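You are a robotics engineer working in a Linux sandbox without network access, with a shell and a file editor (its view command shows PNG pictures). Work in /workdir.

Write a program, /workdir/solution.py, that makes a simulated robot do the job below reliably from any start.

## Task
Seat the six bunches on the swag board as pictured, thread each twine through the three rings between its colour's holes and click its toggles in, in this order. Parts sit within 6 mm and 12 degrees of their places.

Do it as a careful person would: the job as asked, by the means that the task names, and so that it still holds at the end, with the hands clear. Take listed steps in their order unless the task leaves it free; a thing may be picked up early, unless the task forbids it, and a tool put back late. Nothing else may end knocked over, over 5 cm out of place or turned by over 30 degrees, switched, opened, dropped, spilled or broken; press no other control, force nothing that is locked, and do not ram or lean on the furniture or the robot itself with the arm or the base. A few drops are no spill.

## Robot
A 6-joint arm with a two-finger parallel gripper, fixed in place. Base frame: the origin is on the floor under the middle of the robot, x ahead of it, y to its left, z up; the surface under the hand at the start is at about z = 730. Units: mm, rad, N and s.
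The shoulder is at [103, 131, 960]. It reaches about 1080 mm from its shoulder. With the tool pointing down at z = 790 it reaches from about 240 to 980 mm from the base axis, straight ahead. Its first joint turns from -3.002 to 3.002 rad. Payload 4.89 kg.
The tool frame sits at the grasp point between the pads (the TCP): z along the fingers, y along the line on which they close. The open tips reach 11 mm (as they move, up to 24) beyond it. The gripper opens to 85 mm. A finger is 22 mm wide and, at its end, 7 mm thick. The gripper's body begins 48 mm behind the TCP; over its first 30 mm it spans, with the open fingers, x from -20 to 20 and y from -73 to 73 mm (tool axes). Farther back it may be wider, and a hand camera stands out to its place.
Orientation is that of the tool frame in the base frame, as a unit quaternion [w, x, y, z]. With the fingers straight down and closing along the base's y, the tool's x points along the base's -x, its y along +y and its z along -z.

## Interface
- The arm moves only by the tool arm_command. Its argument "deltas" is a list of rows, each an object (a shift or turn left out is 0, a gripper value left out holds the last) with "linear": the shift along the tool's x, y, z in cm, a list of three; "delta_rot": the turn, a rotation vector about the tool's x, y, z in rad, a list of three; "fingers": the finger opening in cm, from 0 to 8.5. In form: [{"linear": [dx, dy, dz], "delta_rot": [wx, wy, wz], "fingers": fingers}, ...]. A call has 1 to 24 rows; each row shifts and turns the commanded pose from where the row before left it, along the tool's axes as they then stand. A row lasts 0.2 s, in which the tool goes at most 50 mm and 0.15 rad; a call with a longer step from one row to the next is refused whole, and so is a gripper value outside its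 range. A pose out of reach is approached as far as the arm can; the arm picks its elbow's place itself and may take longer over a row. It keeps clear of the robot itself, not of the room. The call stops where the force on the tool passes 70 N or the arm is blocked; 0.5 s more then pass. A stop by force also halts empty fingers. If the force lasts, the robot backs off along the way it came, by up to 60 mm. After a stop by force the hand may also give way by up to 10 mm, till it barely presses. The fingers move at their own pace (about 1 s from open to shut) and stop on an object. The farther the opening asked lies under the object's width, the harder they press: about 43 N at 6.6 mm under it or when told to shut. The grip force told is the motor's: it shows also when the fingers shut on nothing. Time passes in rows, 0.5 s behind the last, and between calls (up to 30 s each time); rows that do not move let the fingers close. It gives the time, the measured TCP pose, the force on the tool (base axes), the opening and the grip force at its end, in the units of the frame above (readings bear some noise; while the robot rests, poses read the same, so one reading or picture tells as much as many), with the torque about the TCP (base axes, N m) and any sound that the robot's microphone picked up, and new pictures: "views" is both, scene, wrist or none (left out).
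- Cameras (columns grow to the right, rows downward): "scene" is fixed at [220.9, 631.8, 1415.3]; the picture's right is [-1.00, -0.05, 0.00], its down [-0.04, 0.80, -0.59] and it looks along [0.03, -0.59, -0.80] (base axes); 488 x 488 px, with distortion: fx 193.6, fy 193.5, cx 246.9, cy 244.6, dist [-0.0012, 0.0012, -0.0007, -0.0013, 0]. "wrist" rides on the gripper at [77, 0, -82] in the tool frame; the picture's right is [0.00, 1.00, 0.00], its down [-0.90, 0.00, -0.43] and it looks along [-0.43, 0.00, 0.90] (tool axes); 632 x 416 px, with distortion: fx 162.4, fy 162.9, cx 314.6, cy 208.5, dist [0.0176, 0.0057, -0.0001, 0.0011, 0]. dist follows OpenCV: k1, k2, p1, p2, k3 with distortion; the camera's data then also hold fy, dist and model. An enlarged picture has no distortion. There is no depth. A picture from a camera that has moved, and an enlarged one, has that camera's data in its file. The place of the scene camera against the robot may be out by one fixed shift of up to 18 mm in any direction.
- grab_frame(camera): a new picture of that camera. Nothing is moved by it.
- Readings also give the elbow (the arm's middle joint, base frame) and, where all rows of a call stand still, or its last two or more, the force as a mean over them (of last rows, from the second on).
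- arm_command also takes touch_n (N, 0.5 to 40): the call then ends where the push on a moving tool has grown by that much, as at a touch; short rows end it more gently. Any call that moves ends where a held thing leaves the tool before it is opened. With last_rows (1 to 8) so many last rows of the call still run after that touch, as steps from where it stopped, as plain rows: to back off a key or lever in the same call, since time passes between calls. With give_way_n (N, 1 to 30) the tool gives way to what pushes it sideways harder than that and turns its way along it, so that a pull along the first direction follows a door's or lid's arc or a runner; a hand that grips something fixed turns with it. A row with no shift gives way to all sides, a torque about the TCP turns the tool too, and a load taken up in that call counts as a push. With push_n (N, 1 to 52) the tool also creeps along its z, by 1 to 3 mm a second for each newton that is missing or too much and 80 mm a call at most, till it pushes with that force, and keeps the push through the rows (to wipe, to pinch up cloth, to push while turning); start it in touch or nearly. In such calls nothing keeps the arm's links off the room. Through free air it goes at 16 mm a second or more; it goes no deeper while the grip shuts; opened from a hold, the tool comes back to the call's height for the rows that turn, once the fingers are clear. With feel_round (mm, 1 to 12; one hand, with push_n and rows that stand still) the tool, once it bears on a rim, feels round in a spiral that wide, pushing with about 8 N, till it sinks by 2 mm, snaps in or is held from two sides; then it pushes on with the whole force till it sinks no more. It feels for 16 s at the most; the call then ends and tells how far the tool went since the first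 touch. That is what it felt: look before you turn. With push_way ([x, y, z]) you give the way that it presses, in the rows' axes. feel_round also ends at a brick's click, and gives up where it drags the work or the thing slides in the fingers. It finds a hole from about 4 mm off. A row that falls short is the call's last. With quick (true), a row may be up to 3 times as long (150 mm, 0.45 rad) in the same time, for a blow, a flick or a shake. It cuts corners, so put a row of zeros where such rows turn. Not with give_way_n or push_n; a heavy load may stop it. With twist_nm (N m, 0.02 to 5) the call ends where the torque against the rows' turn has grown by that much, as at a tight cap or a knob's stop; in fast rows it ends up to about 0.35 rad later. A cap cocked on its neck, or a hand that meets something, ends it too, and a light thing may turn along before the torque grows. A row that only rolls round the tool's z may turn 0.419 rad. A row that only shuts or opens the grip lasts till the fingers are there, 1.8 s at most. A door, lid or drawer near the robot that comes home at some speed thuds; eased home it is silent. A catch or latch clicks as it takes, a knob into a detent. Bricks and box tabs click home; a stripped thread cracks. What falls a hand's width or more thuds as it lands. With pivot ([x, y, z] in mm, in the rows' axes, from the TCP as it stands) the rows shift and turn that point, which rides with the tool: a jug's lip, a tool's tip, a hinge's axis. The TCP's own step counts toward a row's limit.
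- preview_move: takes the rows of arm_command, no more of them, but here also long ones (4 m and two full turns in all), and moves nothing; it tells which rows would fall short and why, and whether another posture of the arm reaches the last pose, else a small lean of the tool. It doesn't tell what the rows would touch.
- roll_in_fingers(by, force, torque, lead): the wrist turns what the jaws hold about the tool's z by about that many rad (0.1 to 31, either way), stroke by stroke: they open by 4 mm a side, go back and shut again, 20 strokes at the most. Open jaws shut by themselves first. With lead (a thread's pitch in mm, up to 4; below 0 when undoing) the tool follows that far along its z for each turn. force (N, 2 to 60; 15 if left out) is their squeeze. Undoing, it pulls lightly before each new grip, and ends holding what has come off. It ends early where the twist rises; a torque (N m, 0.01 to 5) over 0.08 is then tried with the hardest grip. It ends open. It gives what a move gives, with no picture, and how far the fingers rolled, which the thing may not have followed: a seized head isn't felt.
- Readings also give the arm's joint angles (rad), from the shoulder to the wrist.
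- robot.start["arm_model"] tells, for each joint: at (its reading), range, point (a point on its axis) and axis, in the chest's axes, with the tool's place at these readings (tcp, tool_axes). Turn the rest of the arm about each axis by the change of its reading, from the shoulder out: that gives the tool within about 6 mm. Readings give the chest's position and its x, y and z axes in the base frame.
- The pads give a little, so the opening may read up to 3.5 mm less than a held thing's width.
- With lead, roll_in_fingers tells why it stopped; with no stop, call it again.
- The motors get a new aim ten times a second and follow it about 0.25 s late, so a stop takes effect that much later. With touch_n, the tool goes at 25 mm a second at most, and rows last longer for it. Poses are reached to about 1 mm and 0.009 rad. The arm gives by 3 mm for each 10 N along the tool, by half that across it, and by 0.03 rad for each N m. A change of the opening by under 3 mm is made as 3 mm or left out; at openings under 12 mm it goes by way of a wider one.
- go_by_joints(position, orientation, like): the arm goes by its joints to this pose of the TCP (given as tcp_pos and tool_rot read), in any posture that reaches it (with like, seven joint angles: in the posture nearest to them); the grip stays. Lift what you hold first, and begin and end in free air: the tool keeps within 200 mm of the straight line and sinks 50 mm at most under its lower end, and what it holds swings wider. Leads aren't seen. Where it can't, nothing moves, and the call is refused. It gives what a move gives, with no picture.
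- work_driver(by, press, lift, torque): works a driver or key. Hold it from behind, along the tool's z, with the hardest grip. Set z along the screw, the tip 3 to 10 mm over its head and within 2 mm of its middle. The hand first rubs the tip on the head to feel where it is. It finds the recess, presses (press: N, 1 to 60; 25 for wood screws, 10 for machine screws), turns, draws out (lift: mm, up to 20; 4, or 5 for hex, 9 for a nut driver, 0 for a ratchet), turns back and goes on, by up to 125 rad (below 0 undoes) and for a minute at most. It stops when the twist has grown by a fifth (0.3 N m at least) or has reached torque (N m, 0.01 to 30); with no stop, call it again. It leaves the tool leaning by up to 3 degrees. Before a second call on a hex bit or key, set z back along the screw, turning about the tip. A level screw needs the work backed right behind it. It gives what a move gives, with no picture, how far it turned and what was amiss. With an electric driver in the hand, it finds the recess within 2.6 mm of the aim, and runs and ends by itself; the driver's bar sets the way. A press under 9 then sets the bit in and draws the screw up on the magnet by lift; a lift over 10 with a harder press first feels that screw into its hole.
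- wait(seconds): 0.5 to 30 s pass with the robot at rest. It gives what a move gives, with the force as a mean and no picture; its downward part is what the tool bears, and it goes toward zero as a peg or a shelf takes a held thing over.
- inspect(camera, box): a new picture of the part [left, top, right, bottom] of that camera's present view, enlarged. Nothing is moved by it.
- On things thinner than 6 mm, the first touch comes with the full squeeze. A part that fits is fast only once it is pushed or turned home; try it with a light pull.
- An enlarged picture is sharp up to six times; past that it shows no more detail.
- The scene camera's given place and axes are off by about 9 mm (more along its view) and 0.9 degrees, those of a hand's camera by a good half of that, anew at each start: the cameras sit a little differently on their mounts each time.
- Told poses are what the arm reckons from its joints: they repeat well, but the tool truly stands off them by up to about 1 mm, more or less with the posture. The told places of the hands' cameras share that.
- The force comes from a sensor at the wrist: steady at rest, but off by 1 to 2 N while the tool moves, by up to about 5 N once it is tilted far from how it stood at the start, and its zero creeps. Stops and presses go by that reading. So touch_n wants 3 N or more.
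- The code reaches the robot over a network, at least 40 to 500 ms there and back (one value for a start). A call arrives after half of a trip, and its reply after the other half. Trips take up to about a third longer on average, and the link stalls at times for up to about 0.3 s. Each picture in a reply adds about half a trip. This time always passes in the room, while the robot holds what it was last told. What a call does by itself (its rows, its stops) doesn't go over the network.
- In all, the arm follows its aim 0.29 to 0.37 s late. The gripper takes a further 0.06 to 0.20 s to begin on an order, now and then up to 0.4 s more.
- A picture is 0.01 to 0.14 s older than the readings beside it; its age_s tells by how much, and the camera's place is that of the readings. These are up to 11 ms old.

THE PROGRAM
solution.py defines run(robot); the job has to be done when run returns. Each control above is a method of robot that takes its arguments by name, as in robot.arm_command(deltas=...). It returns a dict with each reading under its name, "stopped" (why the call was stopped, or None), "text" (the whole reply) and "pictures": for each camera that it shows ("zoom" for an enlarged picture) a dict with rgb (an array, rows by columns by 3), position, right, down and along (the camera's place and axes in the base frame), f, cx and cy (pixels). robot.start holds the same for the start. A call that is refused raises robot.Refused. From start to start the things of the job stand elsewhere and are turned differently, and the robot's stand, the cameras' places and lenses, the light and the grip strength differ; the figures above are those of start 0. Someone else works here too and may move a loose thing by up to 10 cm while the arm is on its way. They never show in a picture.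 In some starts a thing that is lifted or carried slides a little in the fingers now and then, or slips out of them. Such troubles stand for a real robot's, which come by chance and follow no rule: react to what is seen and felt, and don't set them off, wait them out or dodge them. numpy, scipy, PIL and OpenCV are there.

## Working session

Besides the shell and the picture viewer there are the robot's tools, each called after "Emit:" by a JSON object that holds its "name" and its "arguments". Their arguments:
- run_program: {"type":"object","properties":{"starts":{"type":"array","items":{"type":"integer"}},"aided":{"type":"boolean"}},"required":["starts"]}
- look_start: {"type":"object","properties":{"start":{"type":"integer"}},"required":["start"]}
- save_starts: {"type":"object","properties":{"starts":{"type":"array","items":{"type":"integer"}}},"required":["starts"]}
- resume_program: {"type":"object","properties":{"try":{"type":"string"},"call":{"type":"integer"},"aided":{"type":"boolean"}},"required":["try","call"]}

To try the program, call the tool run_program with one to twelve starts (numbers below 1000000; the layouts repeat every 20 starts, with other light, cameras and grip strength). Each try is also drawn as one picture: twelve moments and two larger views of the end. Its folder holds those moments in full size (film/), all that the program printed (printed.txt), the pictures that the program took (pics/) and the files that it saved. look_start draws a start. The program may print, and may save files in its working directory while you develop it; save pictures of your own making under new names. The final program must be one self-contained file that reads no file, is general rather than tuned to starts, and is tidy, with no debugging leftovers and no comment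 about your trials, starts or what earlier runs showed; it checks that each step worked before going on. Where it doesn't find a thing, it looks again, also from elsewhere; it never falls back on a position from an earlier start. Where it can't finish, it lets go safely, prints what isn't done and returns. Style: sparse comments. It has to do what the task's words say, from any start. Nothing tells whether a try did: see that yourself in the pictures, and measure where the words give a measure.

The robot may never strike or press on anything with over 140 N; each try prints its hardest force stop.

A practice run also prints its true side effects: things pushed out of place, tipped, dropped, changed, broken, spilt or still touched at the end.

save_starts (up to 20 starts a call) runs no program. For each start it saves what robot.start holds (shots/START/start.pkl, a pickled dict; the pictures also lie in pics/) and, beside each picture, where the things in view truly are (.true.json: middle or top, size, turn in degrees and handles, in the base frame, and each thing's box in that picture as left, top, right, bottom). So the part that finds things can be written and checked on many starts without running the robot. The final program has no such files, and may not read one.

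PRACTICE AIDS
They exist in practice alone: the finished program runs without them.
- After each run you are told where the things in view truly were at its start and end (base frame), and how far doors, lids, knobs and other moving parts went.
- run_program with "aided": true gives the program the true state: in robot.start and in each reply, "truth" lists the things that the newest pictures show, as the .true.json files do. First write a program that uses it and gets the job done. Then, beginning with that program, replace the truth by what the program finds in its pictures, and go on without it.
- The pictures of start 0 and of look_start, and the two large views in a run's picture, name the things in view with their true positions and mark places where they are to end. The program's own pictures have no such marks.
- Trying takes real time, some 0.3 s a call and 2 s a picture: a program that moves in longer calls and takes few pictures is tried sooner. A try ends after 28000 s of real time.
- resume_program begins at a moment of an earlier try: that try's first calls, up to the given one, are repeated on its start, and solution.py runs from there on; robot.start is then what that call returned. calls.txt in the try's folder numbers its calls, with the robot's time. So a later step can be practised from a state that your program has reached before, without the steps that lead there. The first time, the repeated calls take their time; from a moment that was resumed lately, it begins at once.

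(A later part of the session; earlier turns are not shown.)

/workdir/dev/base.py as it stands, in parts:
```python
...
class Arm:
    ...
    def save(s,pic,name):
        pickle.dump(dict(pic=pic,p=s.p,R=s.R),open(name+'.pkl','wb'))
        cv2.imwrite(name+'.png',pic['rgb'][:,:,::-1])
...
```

```bash
cd /workdir/runs/004_start3; head -62 printed.txt | cut -c1-200; cat > /workdir/dev/mont.py <<'EOF'
import sys,cv2,numpy as np
def m(names,out,cols=2,scale=1.0):
    ims=[cv2.imread(n if n.endswith('.png') else n+'.png') for n in names]
    for n,i in zip(names,ims): cv2.putText(i,n.split('/')[-1][-24:],(4,16),0,0.55,(0,255,255),1,cv2.LINE_AA)
    H=max(j.shape[0] for j in ims);Wd=max(j.shape[1] for j in ims)
    ims=[cv2.copyMakeBorder(i,0,H-i.shape[0],0,Wd-i.shape[1],0) for i in ims]
    while len(ims)%cols: ims.append(np.zeros_like(ims[0]))
    im=np.vstack([np.hstack(ims[i:i+cols]) for i in range(0,len(ims),cols)])
    if scale!=1: im=cv2.resize(im,None,fx=scale,fy=scale,interpolation=cv2.INTER_AREA)
    cv2.imwrite(out,im)
if __name__=='__main__':
    m(sys.argv[4:],'/workdir/pics/'+sys.argv[1]+'.png',int(sys.argv[2]),float(sys.argv[3]))
EOF
python3 ../../dev/mont.py a 4 0.5 cal{0..10} slot0 slot3 slotB slotC fing60 fing40 fing20 fing13 fing0; python3 ../../dev/mont.py b 2 1 slot3 slotA bunchA bunchB togA togB
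```

```text
go [435. -25. 860.] -> [434.6 -24.9 860.3] err [-0.4  0.1  0.3] rot [-0.002  0.    -0.   ] [0.4, 0.1, 0.6] 85.1 None 1.9
wait [434.7, -24.8, 860.4] [0.0, 0.0, 1.0, 0.0]
wait [434.7, -24.8, 860.3] [0.0, 0.0, 1.0, 0.0]
zero [434.7, -24.8, 860.3] [0.0, 0.0, 1.0, 0.0]
zero [434.7, -24.8, 860.3] [0.0, 0.0, 1.0, 0.0]
zero [434.7, -24.8, 860.3] [0.0, 0.0, 1.0, 0.0]
step 0.03 [434.7, -24.8, 860.3] [0.0, 0.0, 1.0, 0.0] 7.9
step 0.03 [434.7, -24.8, 860.3] [0.0, 0.0, 1.0, 0.0] 8.8
step 0.03 [434.7, -24.8, 860.3] [0.0, 0.0, 1.0, 0.0] 9.8
step 0.1 [433.1, -24.7, 860.3] [0.0, 0.0, 1.0, 0.0] 10.7
step 0.1 [431.6, -24.7, 860.3] [0.0, 0.0, 1.0, 0.0] 11.7
step -0.1 [433.2, -25.0, 860.5] [0.0, 0.0, 1.0, 0.0] 12.6
step -0.1 [433.2, -25.0, 860.5] [0.0, 0.0, 1.0, 0.0] 13.5
step 1 [424.3, -24.3, 860.3] [0.001, 0.0, 1.0, 0.0] 14.5
step -1 [433.8, -25.1, 860.3] [0.0, 0.0, 1.0, 0.0] 15.4
step 1 [424.2, -25.2, 860.0] [0.001, 0.0, 1.0, 0.0] 16.4
step -1 [434.1, -24.9, 860.0] [0.0, 0.0, 1.0, 0.0] 17.3
t: 17.3
tcp_pos: [434.1, -24.9, 860.0]
tool_rot: [0.0, 0.0, 1.0, 0.0]
force: [-0.4, -0.4, 0.1]
torque: [0.06, -0.06, -0.01]
opening: 85.1
grasp_force: 0.0
joint angles: [-0.431, -0.051, 0.0, 2.426, 2.375, 1.571, -0.431]
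elbow: [44.1, 14.9, 1384.0]
joints allow a turn about the tool's z of: [3.491, -2.618]
chest position: [-0.0, 0.1, 960.1]
chest axes: [[1.0, 0.0, 0.0], [0.0, 1.0, 0.0], [0.0, 0.0, 1.0]]
go [407.  -25.  824.3] -> [406.4 -24.5 824.5] err [-0.6  0.5  0.2] rot [ 0.  0. -0.] [0.1, 0.0, 0.6] 85.1 None 18.2
[-0.468, -0.019, 0.0, 2.538, 2.519, 1.571, -0.468]
go [396.  -25.  933.7] -> [395.9 -25.5 933.7] err [-0.1 -0.5 -0. ] rot [ 0.002 -0.002 -0.   ] [0.5, -0.3, 0.2] 85.1 None 20.8
[-0.485, -0.325, 0.0, 2.393, 2.068, 1.571, -0.483]
go [355.9 -25.  862.3] -> [368.9 -25.3 885.3] err [13.  -0.3 23. ] rot [ 0.001  0.156 -0.002] [-0.6, -0.6, 0.2] 85.1 None 23.3
[-0.735, -0.565, 0.0, 2.768, 2.463, 1.344, -0.705]
go [345.   37.  824.3] -> [345.   36.7 824. ] err [-0.  -0.3 -0.3] rot [-0.    -0.003  0.003] [0.2, -0.4, 0.0] 85.1 None 27.6
[-0.36, -0.202, 0.0, 2.686, 2.484, 1.567, -1.927]
go [345.  -24.7 862.8] -> [345.3 -24.1 863.5] err [0.3 0.6 0.7] rot [ 0.004 -0.004  0.   ] [-1.1, 1.3, 0.2] 85.1 None 30.6
[-0.939, -0.18, 0.0, 2.499, 1.813, 1.227, -2.597]
go [287.   -6.1 834.2] -> [312.5 -12.5 845.5] err [25.5 -6.4 11.3] rot [ 0.144 -0.216  0.507] [-0.6, 0.5, 1.3] 85.1 None 33.9
[-0.731, -0.333, 0.0, 2.625, 2.056, 1.466, -3.06]
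go [402. -25. 874.] -> [401.6 -23.8 874. ] err [-0.4  1.2 -0. ] rot [ 0.002  0.002 -0.004] [-0.7, 0.2, 0.0] 85.1 None 39.3
[-0.473, -0.182, 0.0, 2.484, 2.304, 1.571, -0.476]
go [345.  -87.  824.3] -> [345.  -86.8 823.8] err [ 0.   0.2 -0.5] rot [ 0.004  0.001 -0.001] [-0.3, 0.2, -0.1] 85.1 None 43.6
[-0.759, -0.161, 0.0, 2.658, 2.492, 1.573, 0.808]
go [345.  -25.3 862.8] -> [345.2 -25.7 862.9] err [ 0.2 -0.4  0.1] rot [-0.001  0.003  0.006] [1.6, -0.5, 0.1] 85.1 None 46.6
[-0.086, -0.103, 0.0, 2.653, 2.609, 2.164, 1.475]
go [ 407.  -390.   824.3] -> [ 407.  -390.1  825.1] err [-0.  -0.1  0.8] rot [ 0.004  0.004 -0.   ] [-0.2, 0.4, 0.1] 85.1 None 50.9
go [407.  340.  824.3] -> [405.4 339.1 828. ] err [-1.6 -0.9  3.7] rot [0.    0.    0.002] [0.0, -0.3, 0.0] 85.1 None 56.4
go [ 448.  -305.   814.3] -> [ 451.1 -304.5  814.4] err [3.1 0.5 0.1] rot [-0.006 -0.002 -0.008] [-0.8, 0.0, 0.0] 85.1 None 61.3
go [ 448.  -220.   814.3] -> [ 448.3 -219.9  813.9] err [ 0.3  0.1 -0.4] rot [ 0.006 -0.     0.002] [0.3, -0.6, 0.5] 85.1 None 63.7
go [ 448.  -135.   814.3] -> [ 448.  -134.5  814.1] err [-0.   0.5 -0.2] rot [0.002 0.006 0.004] [0.1, 0.0, 0.3] 85.1 None 66.1
go [448.   85.  814.3] -> [447.2  85.6 814.4] err [-0.8  0.6  0.1] rot [ 0.006 -0.004 -0.002] [-0.5, 0.2, 0.5] 85.1 None 69.0
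go [448.  170.  814.3] -> [447.6 169.7 814. ] err [-0.4 -0.3 -0.3] rot [ 0.006 -0.004 -0.002] [0.2, 0.2, 0.8] 85.1 None 71.3
go [448.  255.  814.3] -> [448.9 255.5 814.5] err [0.9 0.5 0.2] rot [-0.002  0.002 -0.   ] [-0.2, -0.7, 0.2] 85.1 None 73.7
go [444.4  85.  761.7] -> [443.2  84.7 762.6] err [-1.2 -0.3  0.9] rot [0.002 0.001 0.007] [0.5, 1.9, 0.9] 85.1 None 76.7
go [404.2  85.  830.1] -> [413.1  84.8 813.7] err [  8.9  -0.2 -16.4] rot [-0.002  0.31   0.001] [-0.2, 0.1, 0.3] 85.1 None 80.5
go [385.   79.2 830.1] -> [413.1  84.8 813.9] err [ 28.1   5.6 -16.2] rot [0.816 0.241 1.348] [-0.2, 0.0, 0.2] 85.1 None 82.8
go [495.  85. 860.] -> [494.8  84.9 860.2] err [-0.2 -0.1  0.2] rot [0.    0.002 0.   ] [-1.3, -1.1, 0.4] 85.1 None 85.3
go [627.  238.  826.3] -> [626.5 239.4 825.5] err [-0.5  1.4 -0.8] rot [ 0.008  0.002 -0.   ] [-0.2, -0.2, 0.5] 85.1 None 87.1
go [565.  271.6 822.5] -> [565.2 270.6 822.4] err [ 0.2 -1.  -0.1] rot [-0.008  0.003  0.   ] [1.7, -0.6, -0.1] 85.1 None 91.6
go [633.  331.6 833.3] -> [632.9 331.8 832.9] err [-0.1  0.2 -0.4] rot [ 0.006 -0.006 -0.004] [1.7, -1.1, 0.6] 85.1 None 94.2
```

View /workdir/pics/a.png

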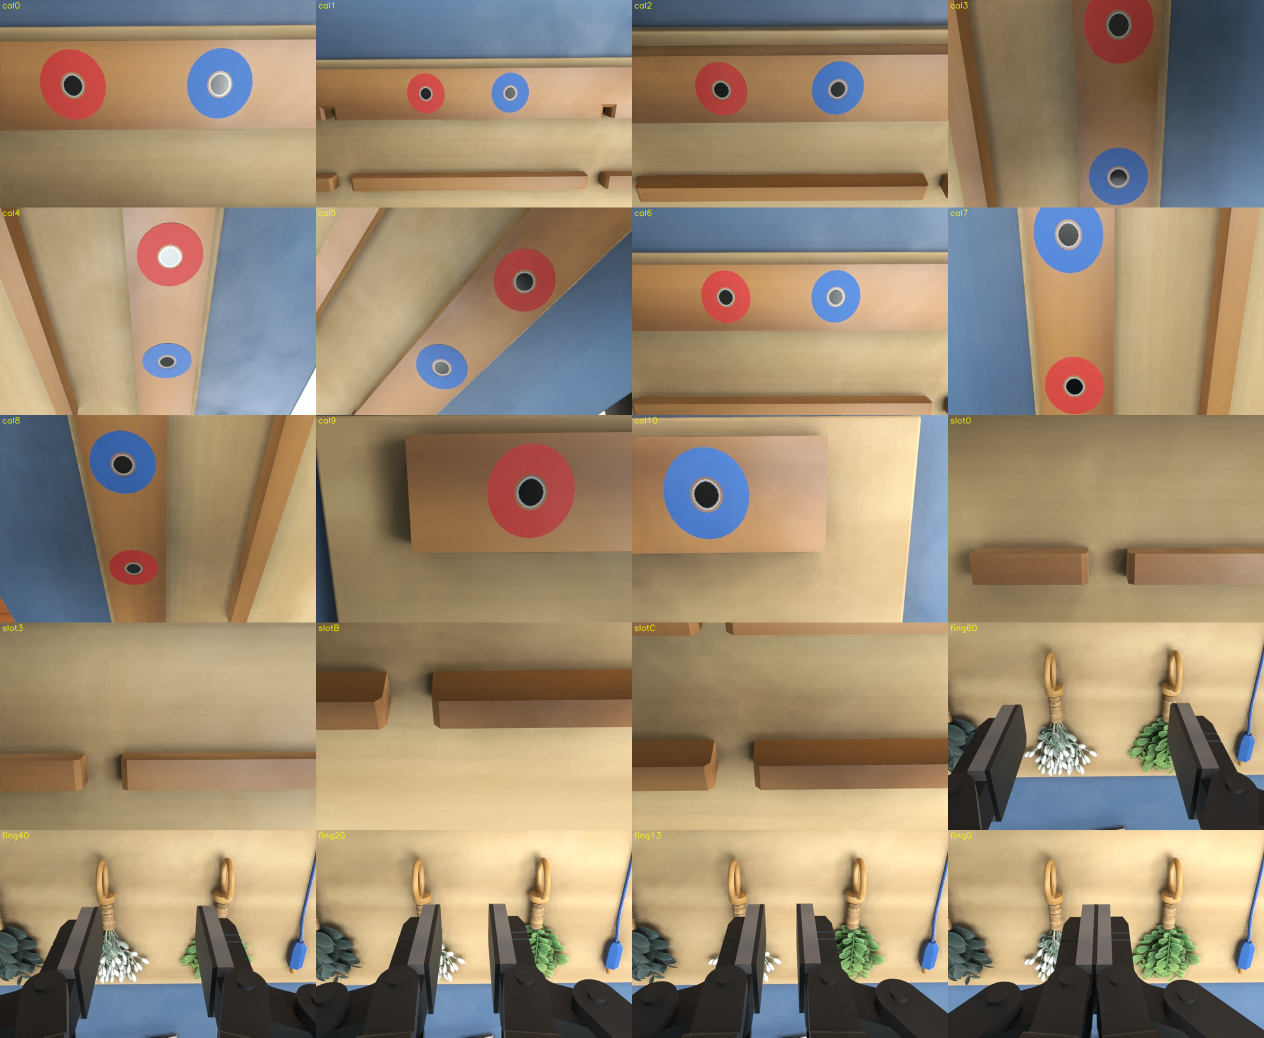

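View /workdir/pics/b.png

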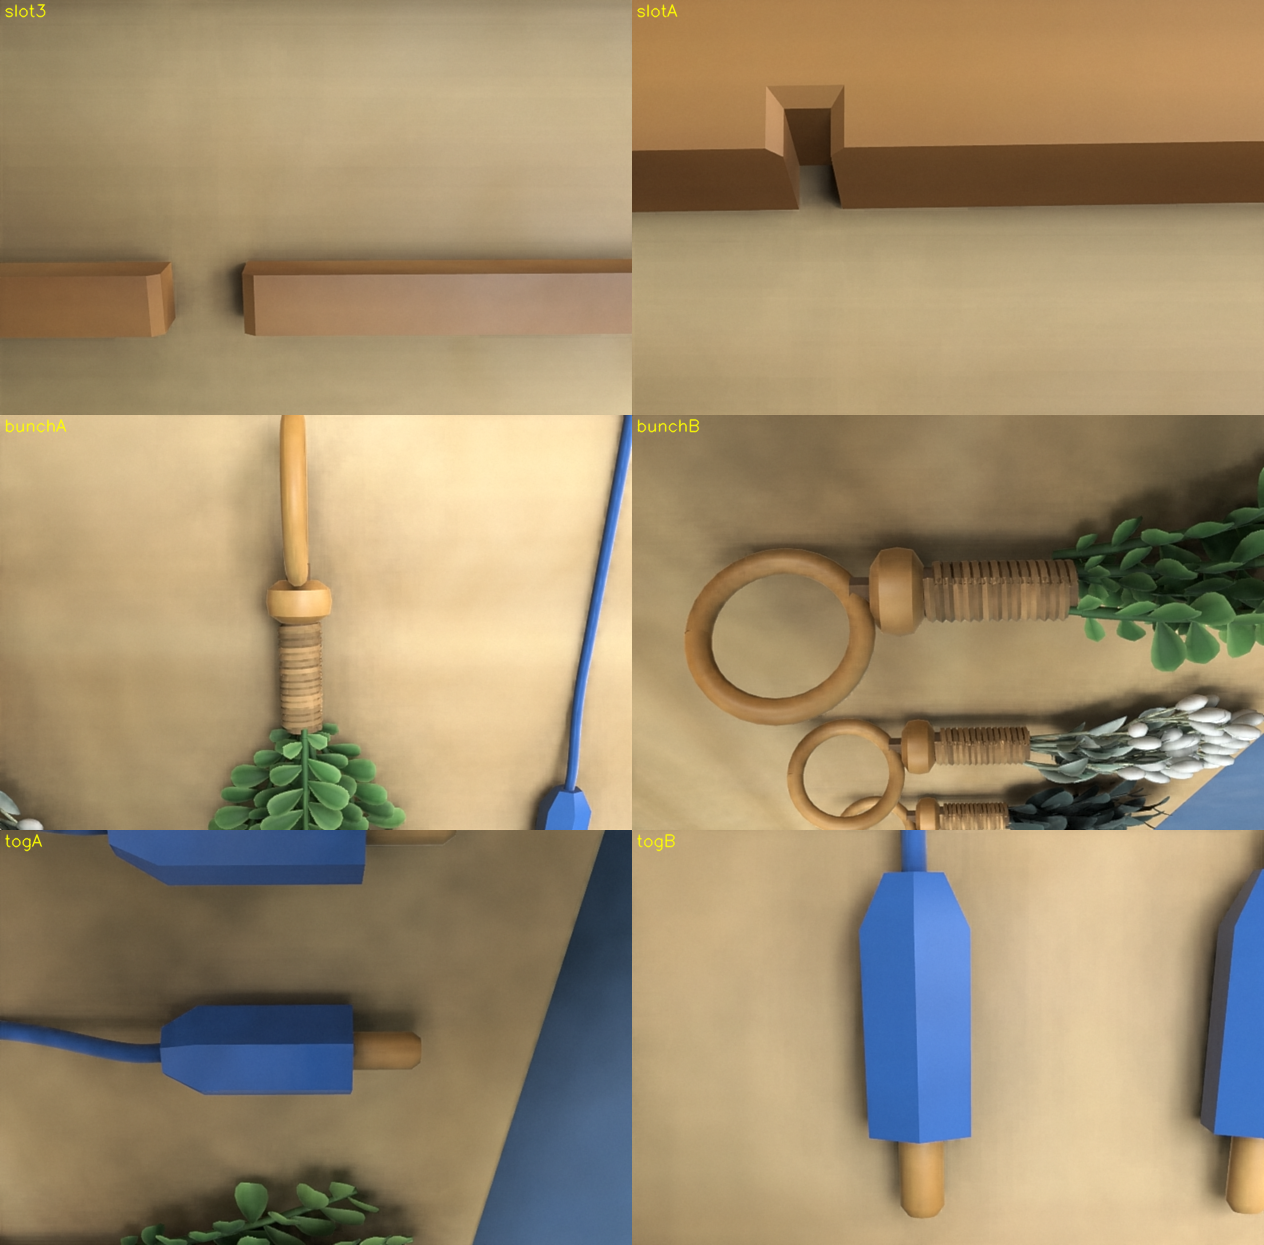

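```bash
cd /workdir; cat > dev/cal0.py <<'EOF'
import pickle,cv2,numpy as np
from scipy.optimize import least_squares
from scipy.spatial.transform import Rotation as Rot
D='/workdir/runs/004_start3/'
def load(n): return pickle.load(open(D+n+'.pkl','rb'))['pic']
def pose(pic,x):
    R=np.array([pic['right'],pic['down'],pic['along']]).T
    u,_,v=np.linalg.svd(R);R=u@v
    return pic['position']+R@x[:3], R@Rot.from_rotvec(x[3:6]).as_matrix()
def proj(pic,x,P):
    C,R=pose(pic,x); d=(np.atleast_2d(P)-C)@R
    return np.c_[pic['cx']+pic['f']*d[:,0]/d[:,2],pic['cy']+pic['f']*d[:,1]/d[:,2]]
def rays(pic,x,px):
    C,R=pose(pic,x); px=np.atleast_2d(px)
    return C,np.c_[(px[:,0]-pic['cx'])/pic['f'],(px[:,1]-pic['cy'])/pic['f'],np.ones(len(px))]@R.T
def onz(pic,x,px,z):
    C,d=rays(pic,x,px); return C+d*((z-C[2])/d[:,2:3])
c=np.array([495,-25,0.]);B=Rot.from_rotvec([0,0,np.pi/2]).as_matrix()
if __name__=='__main__':
    obs=[]
    for k in range(11):
        pic=load(f'cal{k}'); im=pic['rgb'].astype(float)+1
        for col,us in (('r',(-370,-27)),('b',(27,370))):
            if col=='r': m=(im[...,0]/im[...,1]>1.9)&(im[...,2]/im[...,1]>0.8)
            else: m=(im[...,2]/im[...,0]>1.5)
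            cs,_=cv2.findContours(m.astype(np.uint8),cv2.RETR_EXTERNAL,cv2.CHAIN_APPROX_NONE)
            for cn in cs:
                cn=cn[:,0].astype(float)
                if len(cn)<100 or cn.min()<1 or cn[:,0].max()>630 or cn[:,1].max()>413: continue
                P=onz(pic,np.zeros(6),cn,757); m0=P.mean(0); r=np.linalg.norm(P-m0,axis=1)
                if abs(r.mean()-13)>3 or r.std()>1: continue
                q=B.T@(m0-c); idx=int(np.argmin(np.abs(np.array([-370,-27,27,370])-q[0])))
                print(k,col,np.round(q,1),r.mean().round(2),r.std().round(2))
                obs.append((pic,idx,cn,k))
    def res(p):
        out=[]
        for pic,idx,cn,k in obs:
            P=onz(pic,p[:6],cn[::3],p[6]); q=(P-c)@B
            out.append(np.linalg.norm(q[:,:2]-p[8+2*idx:10+2*idx],axis=1)-p[7])
        return np.concatenate(out)
    p0=np.r_[np.zeros(6),757,13,-370,150,-27,150,27,150,370,150]
    r=least_squares(res,p0); np.set_printoptions(suppress=True,precision=3)
    print(r.x, r.fun.std())
    for pic,idx,cn,k in obs:
        q=(onz(pic,r.x[:6],cn,r.x[6])-c)@B
        A=np.c_[2*q[:,:2],np.ones(len(q))];s=np.linalg.lstsq(A,(q[:,:2]**2).sum(1),rcond=None)[0]
        print(k,idx,s[:2]-r.x[8+2*idx:10+2*idx],np.sqrt(s[2]+s[:2]@s[:2]).round(2))
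    np.save('/workdir/dev/x3.npy',r.x)
EOF
python3 dev/cal0.py
```

```text
0 r [-32.4 156.1 757. ] 12.09 0.15
0 b [ 22.8 156.6 757. ] 12.05 0.16
1 r [-33.6 155.5 757. ] 12.03 0.12
1 b [ 21.9 156.  757. ] 11.98 0.12
2 r [-32.9 155.7 757. ] 12.14 0.23
2 b [ 22.6 156.2 757. ] 12.11 0.23
3 b [ 28.9 153.8 757. ] 12.05 0.16
4 r [-26.3 153.2 757. ] 12.13 0.46
4 b [ 29.9 153.4 757. ] 12.08 0.21
5 r [-24.  155.9 757. ] 12.16 0.25
5 b [ 31.7 156.4 757. ] 12.13 0.19
6 r [-32.8 155.6 757. ] 12.06 0.12
6 b [ 22.5 156.2 757. ] 12.03 0.15
7 r [-29.4 162.1 757. ] 12.05 0.17
8 r [-30.7 162.7 757. ] 12.07 0.25
8 b [ 25.4 162.7 757. ] 12.27 0.33
9 r [-350.   156.5  757. ] 12.14 0.18
10 b [340.5 156.  757. ] 12.15 0.17
[   3.095   -0.143   -2.762    0.005    0.005    0.012  757.131   12.223
 -345.291  158.044  -28.254  158.07    27.649  158.051  344.728  157.862] 0.1270367790292081
0 1 [-0.062  0.045] 12.23
0 2 [-0.007  0.033] 12.26
1 1 [-0.095  0.012] 12.11
1 2 [-0.049  0.037] 12.1
2 1 [ 0.109 -0.01 ] 12.19
2 2 [0.075 0.021] 12.23
3 2 [ 0.152 -0.056] 12.22
4 1 [-0.022 -0.068] 12.22
4 2 [-0.003 -0.087] 12.11
5 1 [-0.082  0.108] 12.28
5 2 [-0.168  0.058] 12.17
6 1 [-0.007 -0.13 ] 12.17
6 2 [ 0.005 -0.089] 12.18
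7 1 [0.192 0.019] 12.2
8 1 [-0.038 -0.011] 12.07
8 2 [-0.031  0.061] 12.31
9 0 [-0.004 -0.006] 12.34
10 3 [-0.001 -0.006] 12.31
```

```bash
cd /workdir; cat > dev/meas.py <<'EOF'
from cal0 import *
np.set_printoptions(suppress=True,precision=1,linewidth=150)
x=np.load('/workdir/dev/x3.npy')[:6]; c=c+B@np.array([-0.3,0,0])
def L(P): return (P-c)@B
def onplane(pic,px,axis,val):
    C,d=rays(pic,x,px); C=L(C); d=d@B
    return C+d*((val-C[axis])/d[:,axis:axis+1])
def tri(*ob):
    A=np.zeros((3,3));b=np.zeros(3)
    for n,px in ob:
        C,d=rays(load(n),x,px); d=d[0]/np.linalg.norm(d[0]); M=np.eye(3)-np.outer(d,d); A+=M;b+=M@C
    return L(np.linalg.solve(A,b))
p=load('slotA'); o=np.array([632,0])
print('slot top',onplane(p,np.array([[765,87],[844,85],[765,149],[844,148]])-o,2,757.1))
print('slot bottom',onplane(p,np.array([[799,208],[841,207],[800,165],[830,165]])-o,2,741))
top=onplane(p,np.array([[765,149]])-o,2,757.1)[0]
print('front',onplane(p,np.array([[783,155],[832,155],[799,208],[841,207]])-o,1,top[1]))
p=load('slot3')
for z in (752,755,757): print('notch',z,onplane(p,np.array([[147,276],[150,336],[254,275],[255,335],[161,274],[244,273]]),2,z))
print('notch bot',onplane(p,np.array([[171,263],[175,316],[250,261],[100,263]]),2,741))
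p=load('bunchB'); o=np.array([0,415])
print('ring',onplane(p,np.array([[685,637],[711,637],[851,632],[875,632],[781,548],[781,573],[781,697],[781,724]])-[632,415],0,263))
print('collar etc',onplane(p,np.array([[868,590],[924,590],[896,548],[896,635],[1075,590],[1000,560],[1000,620],[850,580]])-[632,415],0,263))
p=load('bunchA')
print('A',onplane(p,np.array([[267,603],[331,603],[280,670],[322,670],[293,580],[301,625],[303,732]])-o,2,752))
print('A ring',onplane(p,np.array([[280,470],[307,470]])-o,2,776))
p=load('togB'); o=np.array([632,830])
print('togB',onplane(p,np.array([[884,873],[944,873],[860,933],[971,932],[869,1137],[971,1137],[899,1180],[943,1180],[922,1217],[901,850],[926,850]])-o,2,748))
for nm,a,b in [('ridge front',(352,1046-830),(920-632,1143-830)),('ridge back',(206,1045-830),(914-632,937-830)),('sh front',(352,1089-830),(869-632,1137-830)),('sh front2',(352,1005-830),(971-632,1137-830)),('tip',(420,1051-830),(922-632,1214-830))]:
    print(nm,tri(('togA',a),('togB',b)))
print(L(load('togA')['position']),L(load('togB')['position']),L(load('bunchB')['position']))
EOF
cd dev; python3 meas.py; python3 -c "
import cv2,numpy as np
a=cv2.imread('/workdir/runs/004_start3/togA.png')[140:300,130:450]
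a=cv2.resize(np.clip(a*1.6,0,255).astype(np.uint8),None,fx=3,fy=3,interpolation=cv2.INTER_CUBIC)
b=cv2.imread('/workdir/runs/003_start3/side_z.png')[245:340,195:355]
b=cv2.resize(b,None,fx=6,fy=6,interpolation=cv2.INTER_CUBIC)
cv2.imwrite('/workdir/pics/a.png',np.vstack([a,b]))"
```

```text
slot top [[ 89.5 150.2 757.1]
 [100.  150.3 757.1]
 [ 89.6 141.3 757.1]
 [100.  141.2 757.1]]
slot bottom [[ 91.6 141.7 741. ]
 [ 97.8 141.7 741. ]
 [ 91.7 148.5 741. ]
 [ 96.2 148.4 741. ]]
front [[ 91.8 141.3 755.6]
 [ 98.2 141.3 755.4]
 [ 91.8 141.3 741.8]
 [ 97.9 141.3 741.8]]
notch 752 [[ 86.   99.4 752. ]
 [ 85.6  89.3 752. ]
 [103.8  99.5 752. ]
 [103.6  89.4 752. ]
 [ 88.3  99.8 752. ]
 [102.2  99.8 752. ]]
notch 755 [[ 86.6 100.  755. ]
 [ 86.1  90.1 755. ]
 [104.  100.  755. ]
 [103.8  90.1 755. ]
 [ 88.9 100.3 755. ]
 [102.4 100.3 755. ]]
notch 757 [[ 86.9 100.3 757. ]
 [ 86.5  90.6 757. ]
 [104.2 100.4 757. ]
 [104.   90.6 757. ]
 [ 89.2 100.6 757. ]
 [102.6 100.7 757. ]]
notch bot [[ 88.4  99.7 741. ]
 [ 88.3  90.3 741. ]
 [102.5 100.  741. ]
 [ 75.7  99.8 741. ]]
ring [[263.  -25.4 759.6]
 [263.  -30.3 759.7]
 [263.  -56.4 759.1]
 [263.  -60.9 759.2]
 [263.  -42.4 741.1]
 [263.  -42.7 746.5]
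 [263.  -43.9 771.9]
 [263.  -44.2 777.1]]
collar etc [[263.  -59.5 750.4]
 [263.  -70.2 750.6]
 [263.  -64.8 741.4]
 [263.  -64.9 759.9]
 [263.  -99.1 751. ]
 [263.  -85.  744.3]
 [263.  -84.5 757.1]
 [263.  -56.  748.2]]
A [[254.3 -65.5 752. ]
 [270.7 -65.6 752. ]
 [257.  -82.4 752. ]
 [268.3 -82.5 752. ]
 [261.2 -60.1 752. ]
 [262.9 -70.9 752. ]
 [262.8 -99.5 752. ]]
A ring [[260.2 -39.2 776. ]
 [265.6 -39.2 776. ]]
togB [[ 339.4 -119.   748. ]
 [ 346.4 -119.1  748. ]
 [ 336.3 -125.3  748. ]
 [ 349.6 -125.4  748. ]
 [ 336.2 -149.4  748. ]
 [ 349.5 -149.6  748. ]
 [ 339.9 -155.1  748. ]
 [ 345.7 -155.2  748. ]
 [ 342.8 -160.2  748. ]
 [ 341.5 -116.6  748. ]
 [ 344.4 -116.7  748. ]]
ridge front [ 342.8 -149.7  746.7]
ridge back [ 342.7 -125.7  746. ]
sh front [ 336.3 -149.1  750.2]
sh front2 [ 349.6 -149.6  744.2]
tip [ 342.8 -159.9  747.6]
[ 468.5 -139.2  845.8] [ 343.  -125.6  876.3] [408.  -71.2 824.5]
```

View /workdir/pics/a.png

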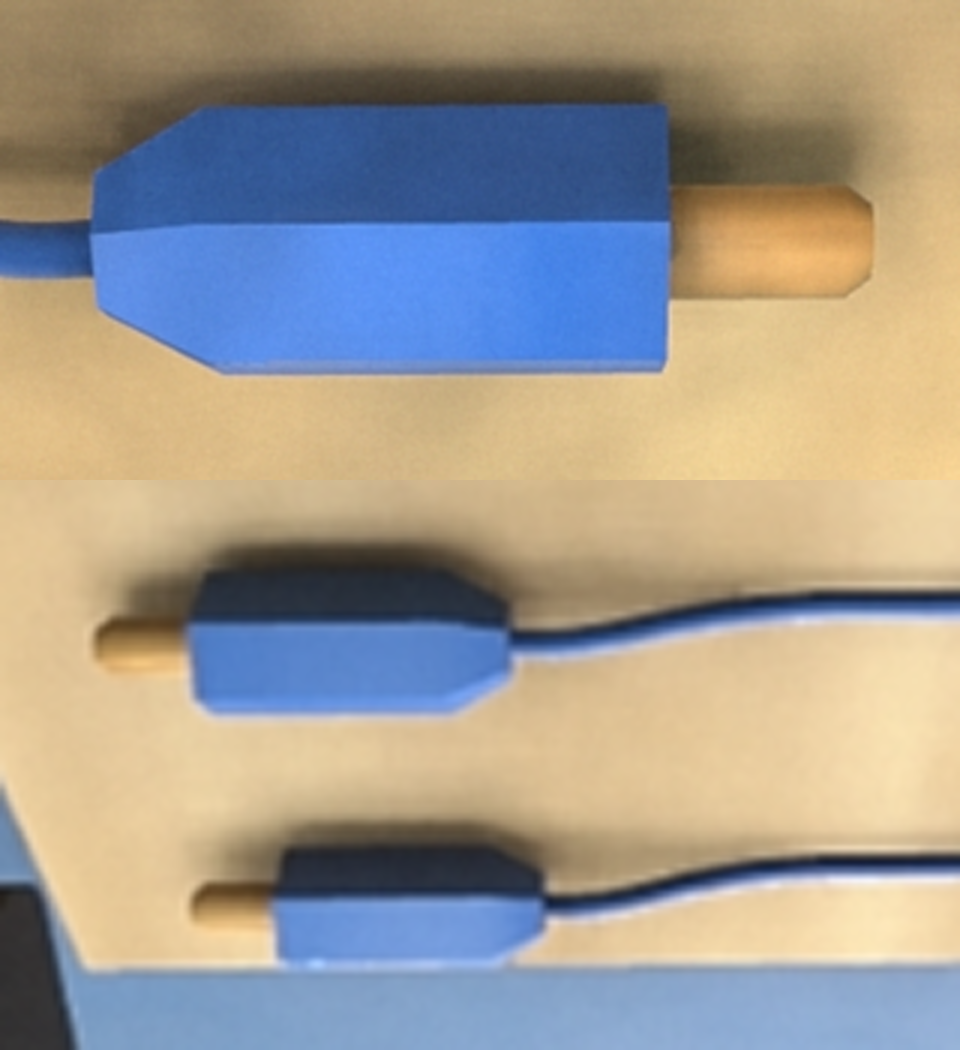

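```bash
cd /workdir/dev; cat > meas2.py <<'EOF'
from cal0 import *
import json
np.set_printoptions(suppress=True,precision=1,linewidth=150)
x=np.load('/workdir/dev/x3.npy')[:6]; c=c+B@np.array([-0.3,0,0])
def ortho(pic,z,u0,u1,v0,v1,s):
    U,V=np.meshgrid(np.arange(u0,u1,1/s),np.arange(v1,v0,-1/s))
    P=np.c_[U.ravel(),V.ravel(),np.full(U.size,z)]@B.T+c
    px=proj(pic,x,P).astype(np.float32).reshape(*U.shape,2)
    im=cv2.remap(pic['rgb'],px[...,0],px[...,1],cv2.INTER_CUBIC)[:,:,::-1].copy()
    for u in range(int(np.ceil(u0/10)*10),u1,10):
        cv2.line(im,(int((u-u0)*s),0),(int((u-u0)*s),8 if u%50 else 20),(0,0,0),1)
        if u%50==0: cv2.putText(im,str(u),(int((u-u0)*s)+2,30),0,0.4,(0,0,0))
    for v in range(int(np.ceil(v0/10)*10),v1,10):
        cv2.line(im,(0,int((v1-v)*s)),(8,int((v1-v)*s)),(0,0,0),1); cv2.putText(im,str(v),(10,int((v1-v)*s)+4),0,0.3,(0,0,0))
    return im
l3=lambda n:pickle.load(open('/workdir/runs/003_start3/'+n+'.pkl','rb'))['pic']
a=ortho(l3('end_z'),757,120,420,70,190,4)
b=ortho(l3('mid_z'),757,-150,150,70,190,4)
d=ortho(l3('over_z'),757,-420,-120,70,190,4)
cv2.imwrite('/workdir/pics/a.png',np.vstack([a,b,d]))
for i in (8,16,18):
    for t in json.load(open(f'/workdir/shots/{i}/pics/000_scene.true.json'))['things']:
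        if t['name'] in('ringed fern bunch','ringed berry bunch'): print(i,t)
for k in range(6):
    p=load(f'slot{k}'); im=ortho(p,755,[-280,-195,-110,110,195,280][k]-50,[-280,-195,-110,110,195,280][k]+50,90,100,10)[35:65].astype(float)+1
    g=np.log(im[...,2]/im[...,1]).mean(0); m=(g>0.22).astype(int); e=np.nonzero(np.diff(m))[0]
    print(k,e/10+[-280,-195,-110,110,195,280][k]-50)
EOF
python3 meas2.py
```

```text
8 {'name': 'ringed berry bunch', 'centre': [426.0, -691.0, 759.0], 'size': [74.0, 144.0, 37.0], 'yaw': 45.0, 'tilt': 0, 'foot_top_z': [741.0, 778.0], 'box': [291, 180, 312, 193]}
8 {'name': 'ringed fern bunch', 'centre': [816.0, -318.0, 759.0], 'size': [74.0, 144.0, 37.0], 'yaw': 51.0, 'tilt': 0, 'foot_top_z': [741.0, 778.0], 'box': [195, 204, 215, 219]}
16 {'name': 'ringed berry bunch', 'centre': [464.0, -579.0, 759.0], 'size': [74.0, 144.0, 37.0], 'yaw': -125.0, 'tilt': 0, 'foot_top_z': [741.0, 778.0], 'box': [290, 272, 314, 285]}
16 {'name': 'ringed fern bunch', 'centre': [797.0, -179.0, 759.0], 'size': [74.0, 144.0, 37.0], 'yaw': 45.0, 'tilt': 0, 'foot_top_z': [741.0, 778.0], 'box': [197, 301, 217, 318]}
18 {'name': 'ringed berry bunch', 'centre': [391.0, -585.0, 759.0], 'size': [74.0, 144.0, 37.0], 'yaw': 45.0, 'tilt': 0, 'foot_top_z': [741.0, 778.0], 'box': [306, 315, 355, 341]}
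18 {'name': 'ringed fern bunch', 'centre': [823.0, -248.0, 759.0], 'size': [74.0, 144.0, 37.0], 'yaw': -135.0, 'tilt': 0, 'foot_top_z': [741.0, 778.0], 'box': [327, 200, 361, 211]}
0 [-320.2 -281.6 -269.3 -238.5]
1 [-243.4 -191.8 -179.7 -179.4 -179.3 -164.  -163.7 -163.5]
2 [-158.5 -102.1  -90.2  -90.1  -90.   -86.4]
3 [ 61.6  90.6 101.7 127.  127.3 127.7]
4 [146.6 179.9 191.5 202.7 202.8 202.9]
5 [231.7 269.3 281.2 283.6]
```

View /workdir/pics/a.png

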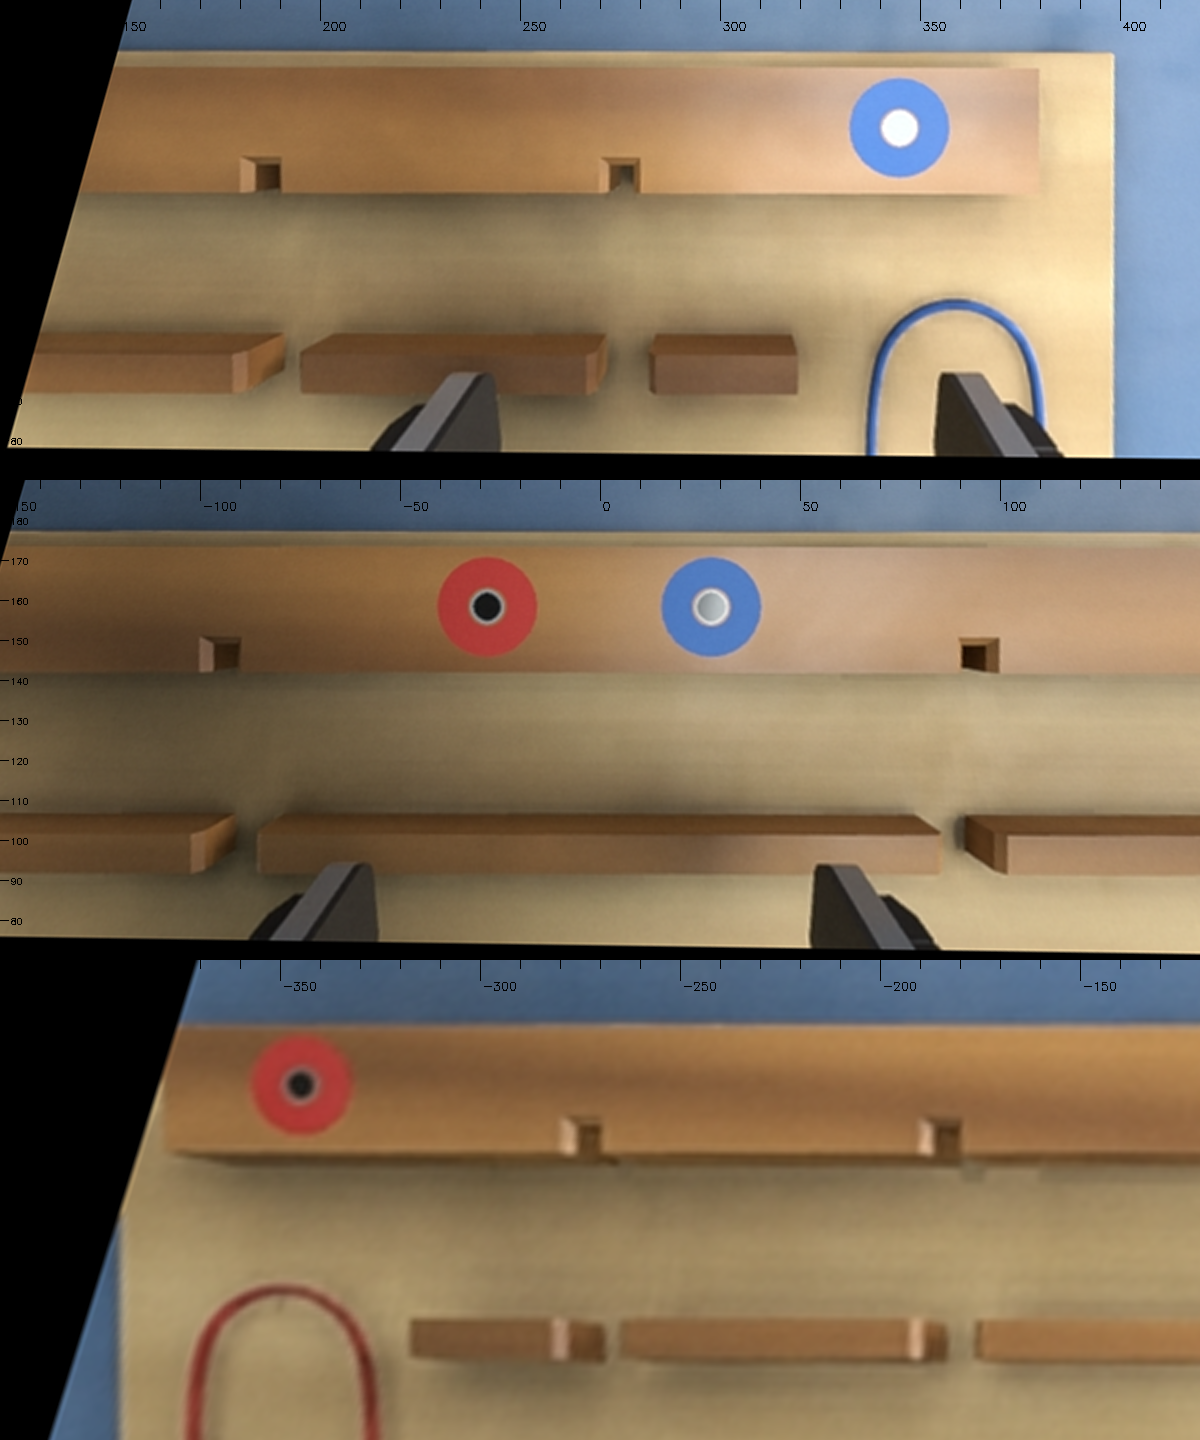

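```bash
cd /workdir; cat > dev/base2.py <<'EOF'
import numpy as np, cv2, pickle, time
from scipy.spatial.transform import Rotation as Rot
np.set_printoptions(suppress=True,precision=1,linewidth=170)
def quat_R(q): return Rot.from_quat([q[1], q[2], q[3], q[0]]).as_matrix()
def Rz(a): return Rot.from_rotvec([0,0,a]).as_matrix()
def Rx(a): return Rot.from_rotvec([a,0,0]).as_matrix()
def Ry(a): return Rot.from_rotvec([0,a,0]).as_matrix()
A=lambda *x: np.array(x,float)
def down(yaw,tilt=0):
    """tool x toward board angle yaw; tilt>0 swings the tips toward the camera side (camera goes up)"""
    return Rz(yaw)@np.diag([1.,-1,-1])@Ry(tilt)
TIP=24.
class Arm:
    def __init__(s, robot,c,B):
        s.r = robot; s.c=c; s.B=B; s.take(robot.start); s.sync(); s.t0=time.time()
    def take(s, rep):
        s.rep = rep
        s.p = s.B.T@(np.array(rep['tcp_pos'], float)-s.c); s.R = s.B.T@quat_R(rep['tool_rot']); s.f=s.B.T@np.array(rep['force'])
        return rep
    def sync(s): s.cp,s.cR=s.p.copy(),s.R.copy()
    def tip(s): return s.p+TIP*s.R[:,2]
    def go(s,tip,R=None,step=45,turn=0.14,fingers=None,hold=0,**kw):
        R1=s.cR if R is None else R
        tip=np.array(tip,float); t0=s.cp+TIP*s.cR[:,2]
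        rv = Rot.from_matrix(s.cR.T@R1).as_rotvec()
        n = int(max(1,np.ceil((np.linalg.norm(tip-t0)+TIP*np.linalg.norm(rv[:2]))/step),np.ceil(np.linalg.norm(rv)/turn)))
        rows=[];R=s.cR;p=s.cp
        for i in range(n):
            Rn=R@Rot.from_rotvec(rv/n).as_matrix(); pn=t0+(tip-t0)*(i+1)/n-TIP*Rn[:,2]
            row={'linear':(R.T@(pn-p)/10).tolist(),'delta_rot':(rv/n).tolist()}
            if fingers is not None: row['fingers']=fingers/10
            rows.append(row); R,p=Rn,pn
        rows+=[{}]*hold
        for i in range(0,len(rows),24):
            rep=s.take(s.r.arm_command(deltas=rows[i:i+24],**kw))
            if rep['stopped']: break
        s.cp,s.cR=p,R
        e=s.p-p; er=Rot.from_matrix(R.T@s.R).as_rotvec()
        print('go',tip,'err',e,'mrad',np.round(er*1000),'F',s.f,'o',rep['opening'],rep['grasp_force'],rep['stopped'] or '',rep['t'],rep.get('sound',''))
        if rep['stopped'] or np.linalg.norm(e)>3: s.sync()
        return rep
    def grip(s,w):
        rep=s.take(s.r.arm_command(deltas=[{'fingers':w/10}]))
        print('grip',w,rep['opening'],rep['grasp_force'],'F',s.f,rep['t']); return rep
    def save(s,pic,name):
        pickle.dump(dict(pic=pic,p=s.p,R=s.R,c=s.c,B=s.B),open(name+'.pkl','wb'))
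        cv2.imwrite(name+'.png',pic['rgb'][:,:,::-1])
    def snap(s,name,box=None,cam='wrist'):
        if box is None:
            rep=s.r.grab_frame(camera=cam); pic=rep['pictures'][cam]
        else:
            rep=s.r.inspect(camera=cam,box=box); pic=rep['pictures']['zoom']
        s.save(pic,name); s.truth=rep.get('truth',[]); return rep
    def near(s,name): return s.snap(name,[205,135,425,280])
    def things(s,word):
        return [(t['name'],s.B.T@(np.array(t['centre'])-s.c),t.get('yaw'),t.get('tilt')) for t in s.truth if word in t['name']]
EOF
cat > dev/e3.py <<'EOF'
def run(robot):
    a=Arm(robot,A(495,-25.3,0),Rz(np.pi/2))
    R=down(np.pi/2)
    a.go((0,40,790),R)
    for w in (0,13,30):
        a.grip(w); a.go((0,40,748)); a.go((0,40,735),step=1,touch_n=4); print('tip z',a.tip()); a.take(robot.wait(seconds=0.5)); print(a.tip(),a.f); a.go((0,40,770))
    src=dict(berry=-262.5,heather=-157.5,willow=-52.5,eucalyptus=52.5,bud=157.5,fern=262.5)
    dst=dict(willow=-275,bud=-185,berry=-95,fern=95,heather=185,eucalyptus=275)
    a.go((0,40,800))
    for n in src:
        u=src[n]
        a.go((u,-43.2,800),fingers=30); a.near(n+'0'); print(a.things(n))
        a.go((u,-43.2,761),step=20); a.grip(0)
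        a.go((u,-43.2,803),step=20); a.near(n+'1'); print(a.things(n))
        u=dst[n]
        a.go((u,128.8,803)); a.go((u,128.8,781),step=15);  a.near(n+'2'); print(a.things(n))
        a.go((u,128.8,759),step=2,touch_n=5); print(a.tip())
        a.grip(20); a.go((u,128.8,800),step=20); a.near(n+'3'); print(a.things(n))
    a.go((200,0,900)); a.snap('all'); print(a.things(''))
EOF
cat dev/base2.py dev/e3.py > solution.py
```

```text
(no output)
```

Emit:
{"name": "run_program", "arguments": {"starts": [3], "aided": true}}

```text
start 3: the program ran to its end; ended at 120 s after 97 calls; force stops 0; side effects: none; picture: runs/005_start3/film.png
truly, at the start (base frame, mm): ringed willow bunch middle [590.0, -78.0, 759.0], turned 90.0 degrees; ringed bud bunch middle [590.0, 132.0, 759.0], turned 90.0 degrees; ringed berry bunch middle [590.0, -288.0, 759.0], turned 90.0 degrees; ringed fern bunch middle [590.0, 238.0, 759.0], turned 90.0 degrees; ringed heather bunch middle [590.0, -182.0, 759.0], turned 90.0 degrees; ringed eucalyptus bunch middle [590.0, 28.0, 759.0], turned 90.0 degrees; red twine middle [495.0, -390.0, 743.0]; red toggle middle [633.0, -412.0, 747.0], turned 90.0 degrees; red toggle middle [633.0, -368.0, 747.0], turned 90.0 degrees; blue twine middle [495.0, 340.0, 743.0]; blue toggle middle [633.0, 362.0, 747.0], turned 90.0 degrees; blue toggle middle [633.0, 318.0, 747.0], turned 90.0 degrees; swag board middle [495.0, -25.0, 743.0], turned 90.0 degrees
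truly, at the end (base frame, mm): ringed willow bunch middle [418.0, -300.0, 759.0], turned 90.0 degrees; ringed bud bunch middle [419.0, -211.0, 759.0], turned 90.0 degrees; ringed berry bunch middle [418.0, -120.0, 759.0], turned 90.0 degrees; ringed fern bunch middle [418.0, 70.0, 759.0], turned 90.0 degrees; ringed heather bunch middle [418.0, 160.0, 759.0], turned 90.0 degrees; ringed eucalyptus bunch middle [418.0, 250.0, 759.0], turned 90.0 degrees; red twine middle [495.0, -390.0, 743.0]; red toggle middle [633.0, -412.0, 747.0], turned 90.0 degrees; red toggle middle [633.0, -368.0, 747.0], turned 90.0 degrees; blue twine middle [495.0, 340.0, 743.0]; blue toggle middle [633.0, 362.0, 747.0], turned 90.0 degrees; blue toggle middle [633.0, 318.0, 747.0], turned 90.0 degrees; swag board middle [495.0, -25.0, 743.0], turned 90.0 degrees; swag leaflet middle [903.0, 13.0, 863.0], turned -79.0 degrees
 on the tool changed by as much as was asked; the commanded pose now lies on the row's line, as far along as the tool got 99.9 
[-185.6  128.1  760.9]
grip 20 20.0 0.1 F [-0.1  0.3  0.3] 101.2
go [-185.   128.8  800. ] err [ 0.5 -0.2 -0.1] mrad [0. 0. 0.] F [-0.2 -0.1 -0.1] o 20.0 0.0  102.3 
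[('ringed bud bunch', array([-185.7,   76. ,  759. ]), 90.0, 0)]
go [262.5 -43.2 800. ] err [ 0.4  0.7 -0.1] mrad [4. 2. 0.] F [-0.6 -0.   0.5] o 29.9 0.1  105.4 
[('ringed fern bunch', array([262.3, -95. , 759. ]), 90.0, 0)]
go [262.5 -43.2 761. ] err [ 0.3  0.7 -0.3] mrad [0. 2. 0.] F [-0.6  0.6  0.5] o 29.9 0.0  106.7 
grip 0 4.8 29.1 F [-0.8  0.9  0.6] 108.2
go [262.5 -43.2 803. ] err [ 0.3  0.7 -0.2] mrad [0. 2. 0.] F [-0.4 -0.2  0.4] o 4.8 29.5  109.6 
[('ringed fern bunch', array([262.3, -95. , 802. ]), 90.0, 0)]
go [ 95.  128.8 803. ] err [ 0.8  0.6 -0.4] mrad [0. 2. 0.] F [-0.3  0.4  0.5] o 4.8 29.2  111.7 
go [ 95.  128.8 781. ] err [ 0.4  1.4 -0.1] mrad [0. 2. 0.] F [0.3 0.5 0.2] o 4.8 29.5  112.8 
[('ringed fern bunch', array([ 95.3,  77. , 779. ]), 90.0, 0)]
go [ 95.  128.8 759. ] err [0.2 1.4 1.5] mrad [0. 0. 0.] F [-0.8 -0.2  0.9] o 4.8 29.7 stopped in row 11: the force on the tool changed by as much as was asked; the commanded pose now lies on the row's line, as far along as the tool got 116.0 
[ 95.2 130.2 760.5]
grip 20 20.0 0.0 F [-0.5 -0.3  0.4] 117.2
go [ 95.  128.8 800. ] err [ 0.5 -0.3  0.2] mrad [0. 0. 0.] F [-0.3 -0.1  0.3] o 20.0 0.0  118.3 
[('ringed fern bunch', array([ 95.3,  77. , 759. ]), 90.0, 0)]
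go [200.   0. 900.] err [ 0.7 -0.2  0. ] mrad [2. 2. 0.] F [ 0.1 -0.2  0.6] o 20.0 0.1  120.2 
[('ringed willow bunch', array([-274.7,   77. ,  759. ]), 90.0, 0), ('ringed bud bunch', array([-185.7,   76. ,  759. ]), 90.0, 0), ('ringed berry bunch', array([-94.7,  77. , 759. ]), 90.0, 0), ('ringed fern bunch', array([ 95.3,  77. , 759. ]), 90.0, 0), ('ringed heather bunch', array([185.3,  77. , 759. ]), 90.0, 0), ('ringed eucalyptus bunch', array([275.3,  77. , 759. ]), 90.0, 0), ('red twine', array([-364.7,   -0. ,  743. ]), None, None), ('red toggle', array([-386.7, -138. ,  747. ]), 90.0, 90), ('red toggle', array([-342.7, -138. ,  747. ]), 90.0, 90), ('blue twine', array([365.3,   0. , 743. ]), None, None), ('blue toggle', array([ 387.3, -138. ,  747. ]), 90.0, 90), ('blue toggle', array([ 343.3, -138. ,  747. ]), 90.0, 90), ('swag board', array([  0.3,   0. , 743. ]), 90.0, 0), ('swag leaflet', array([  38.3, -408. ,  863. ]), -79.0, 0)]
```

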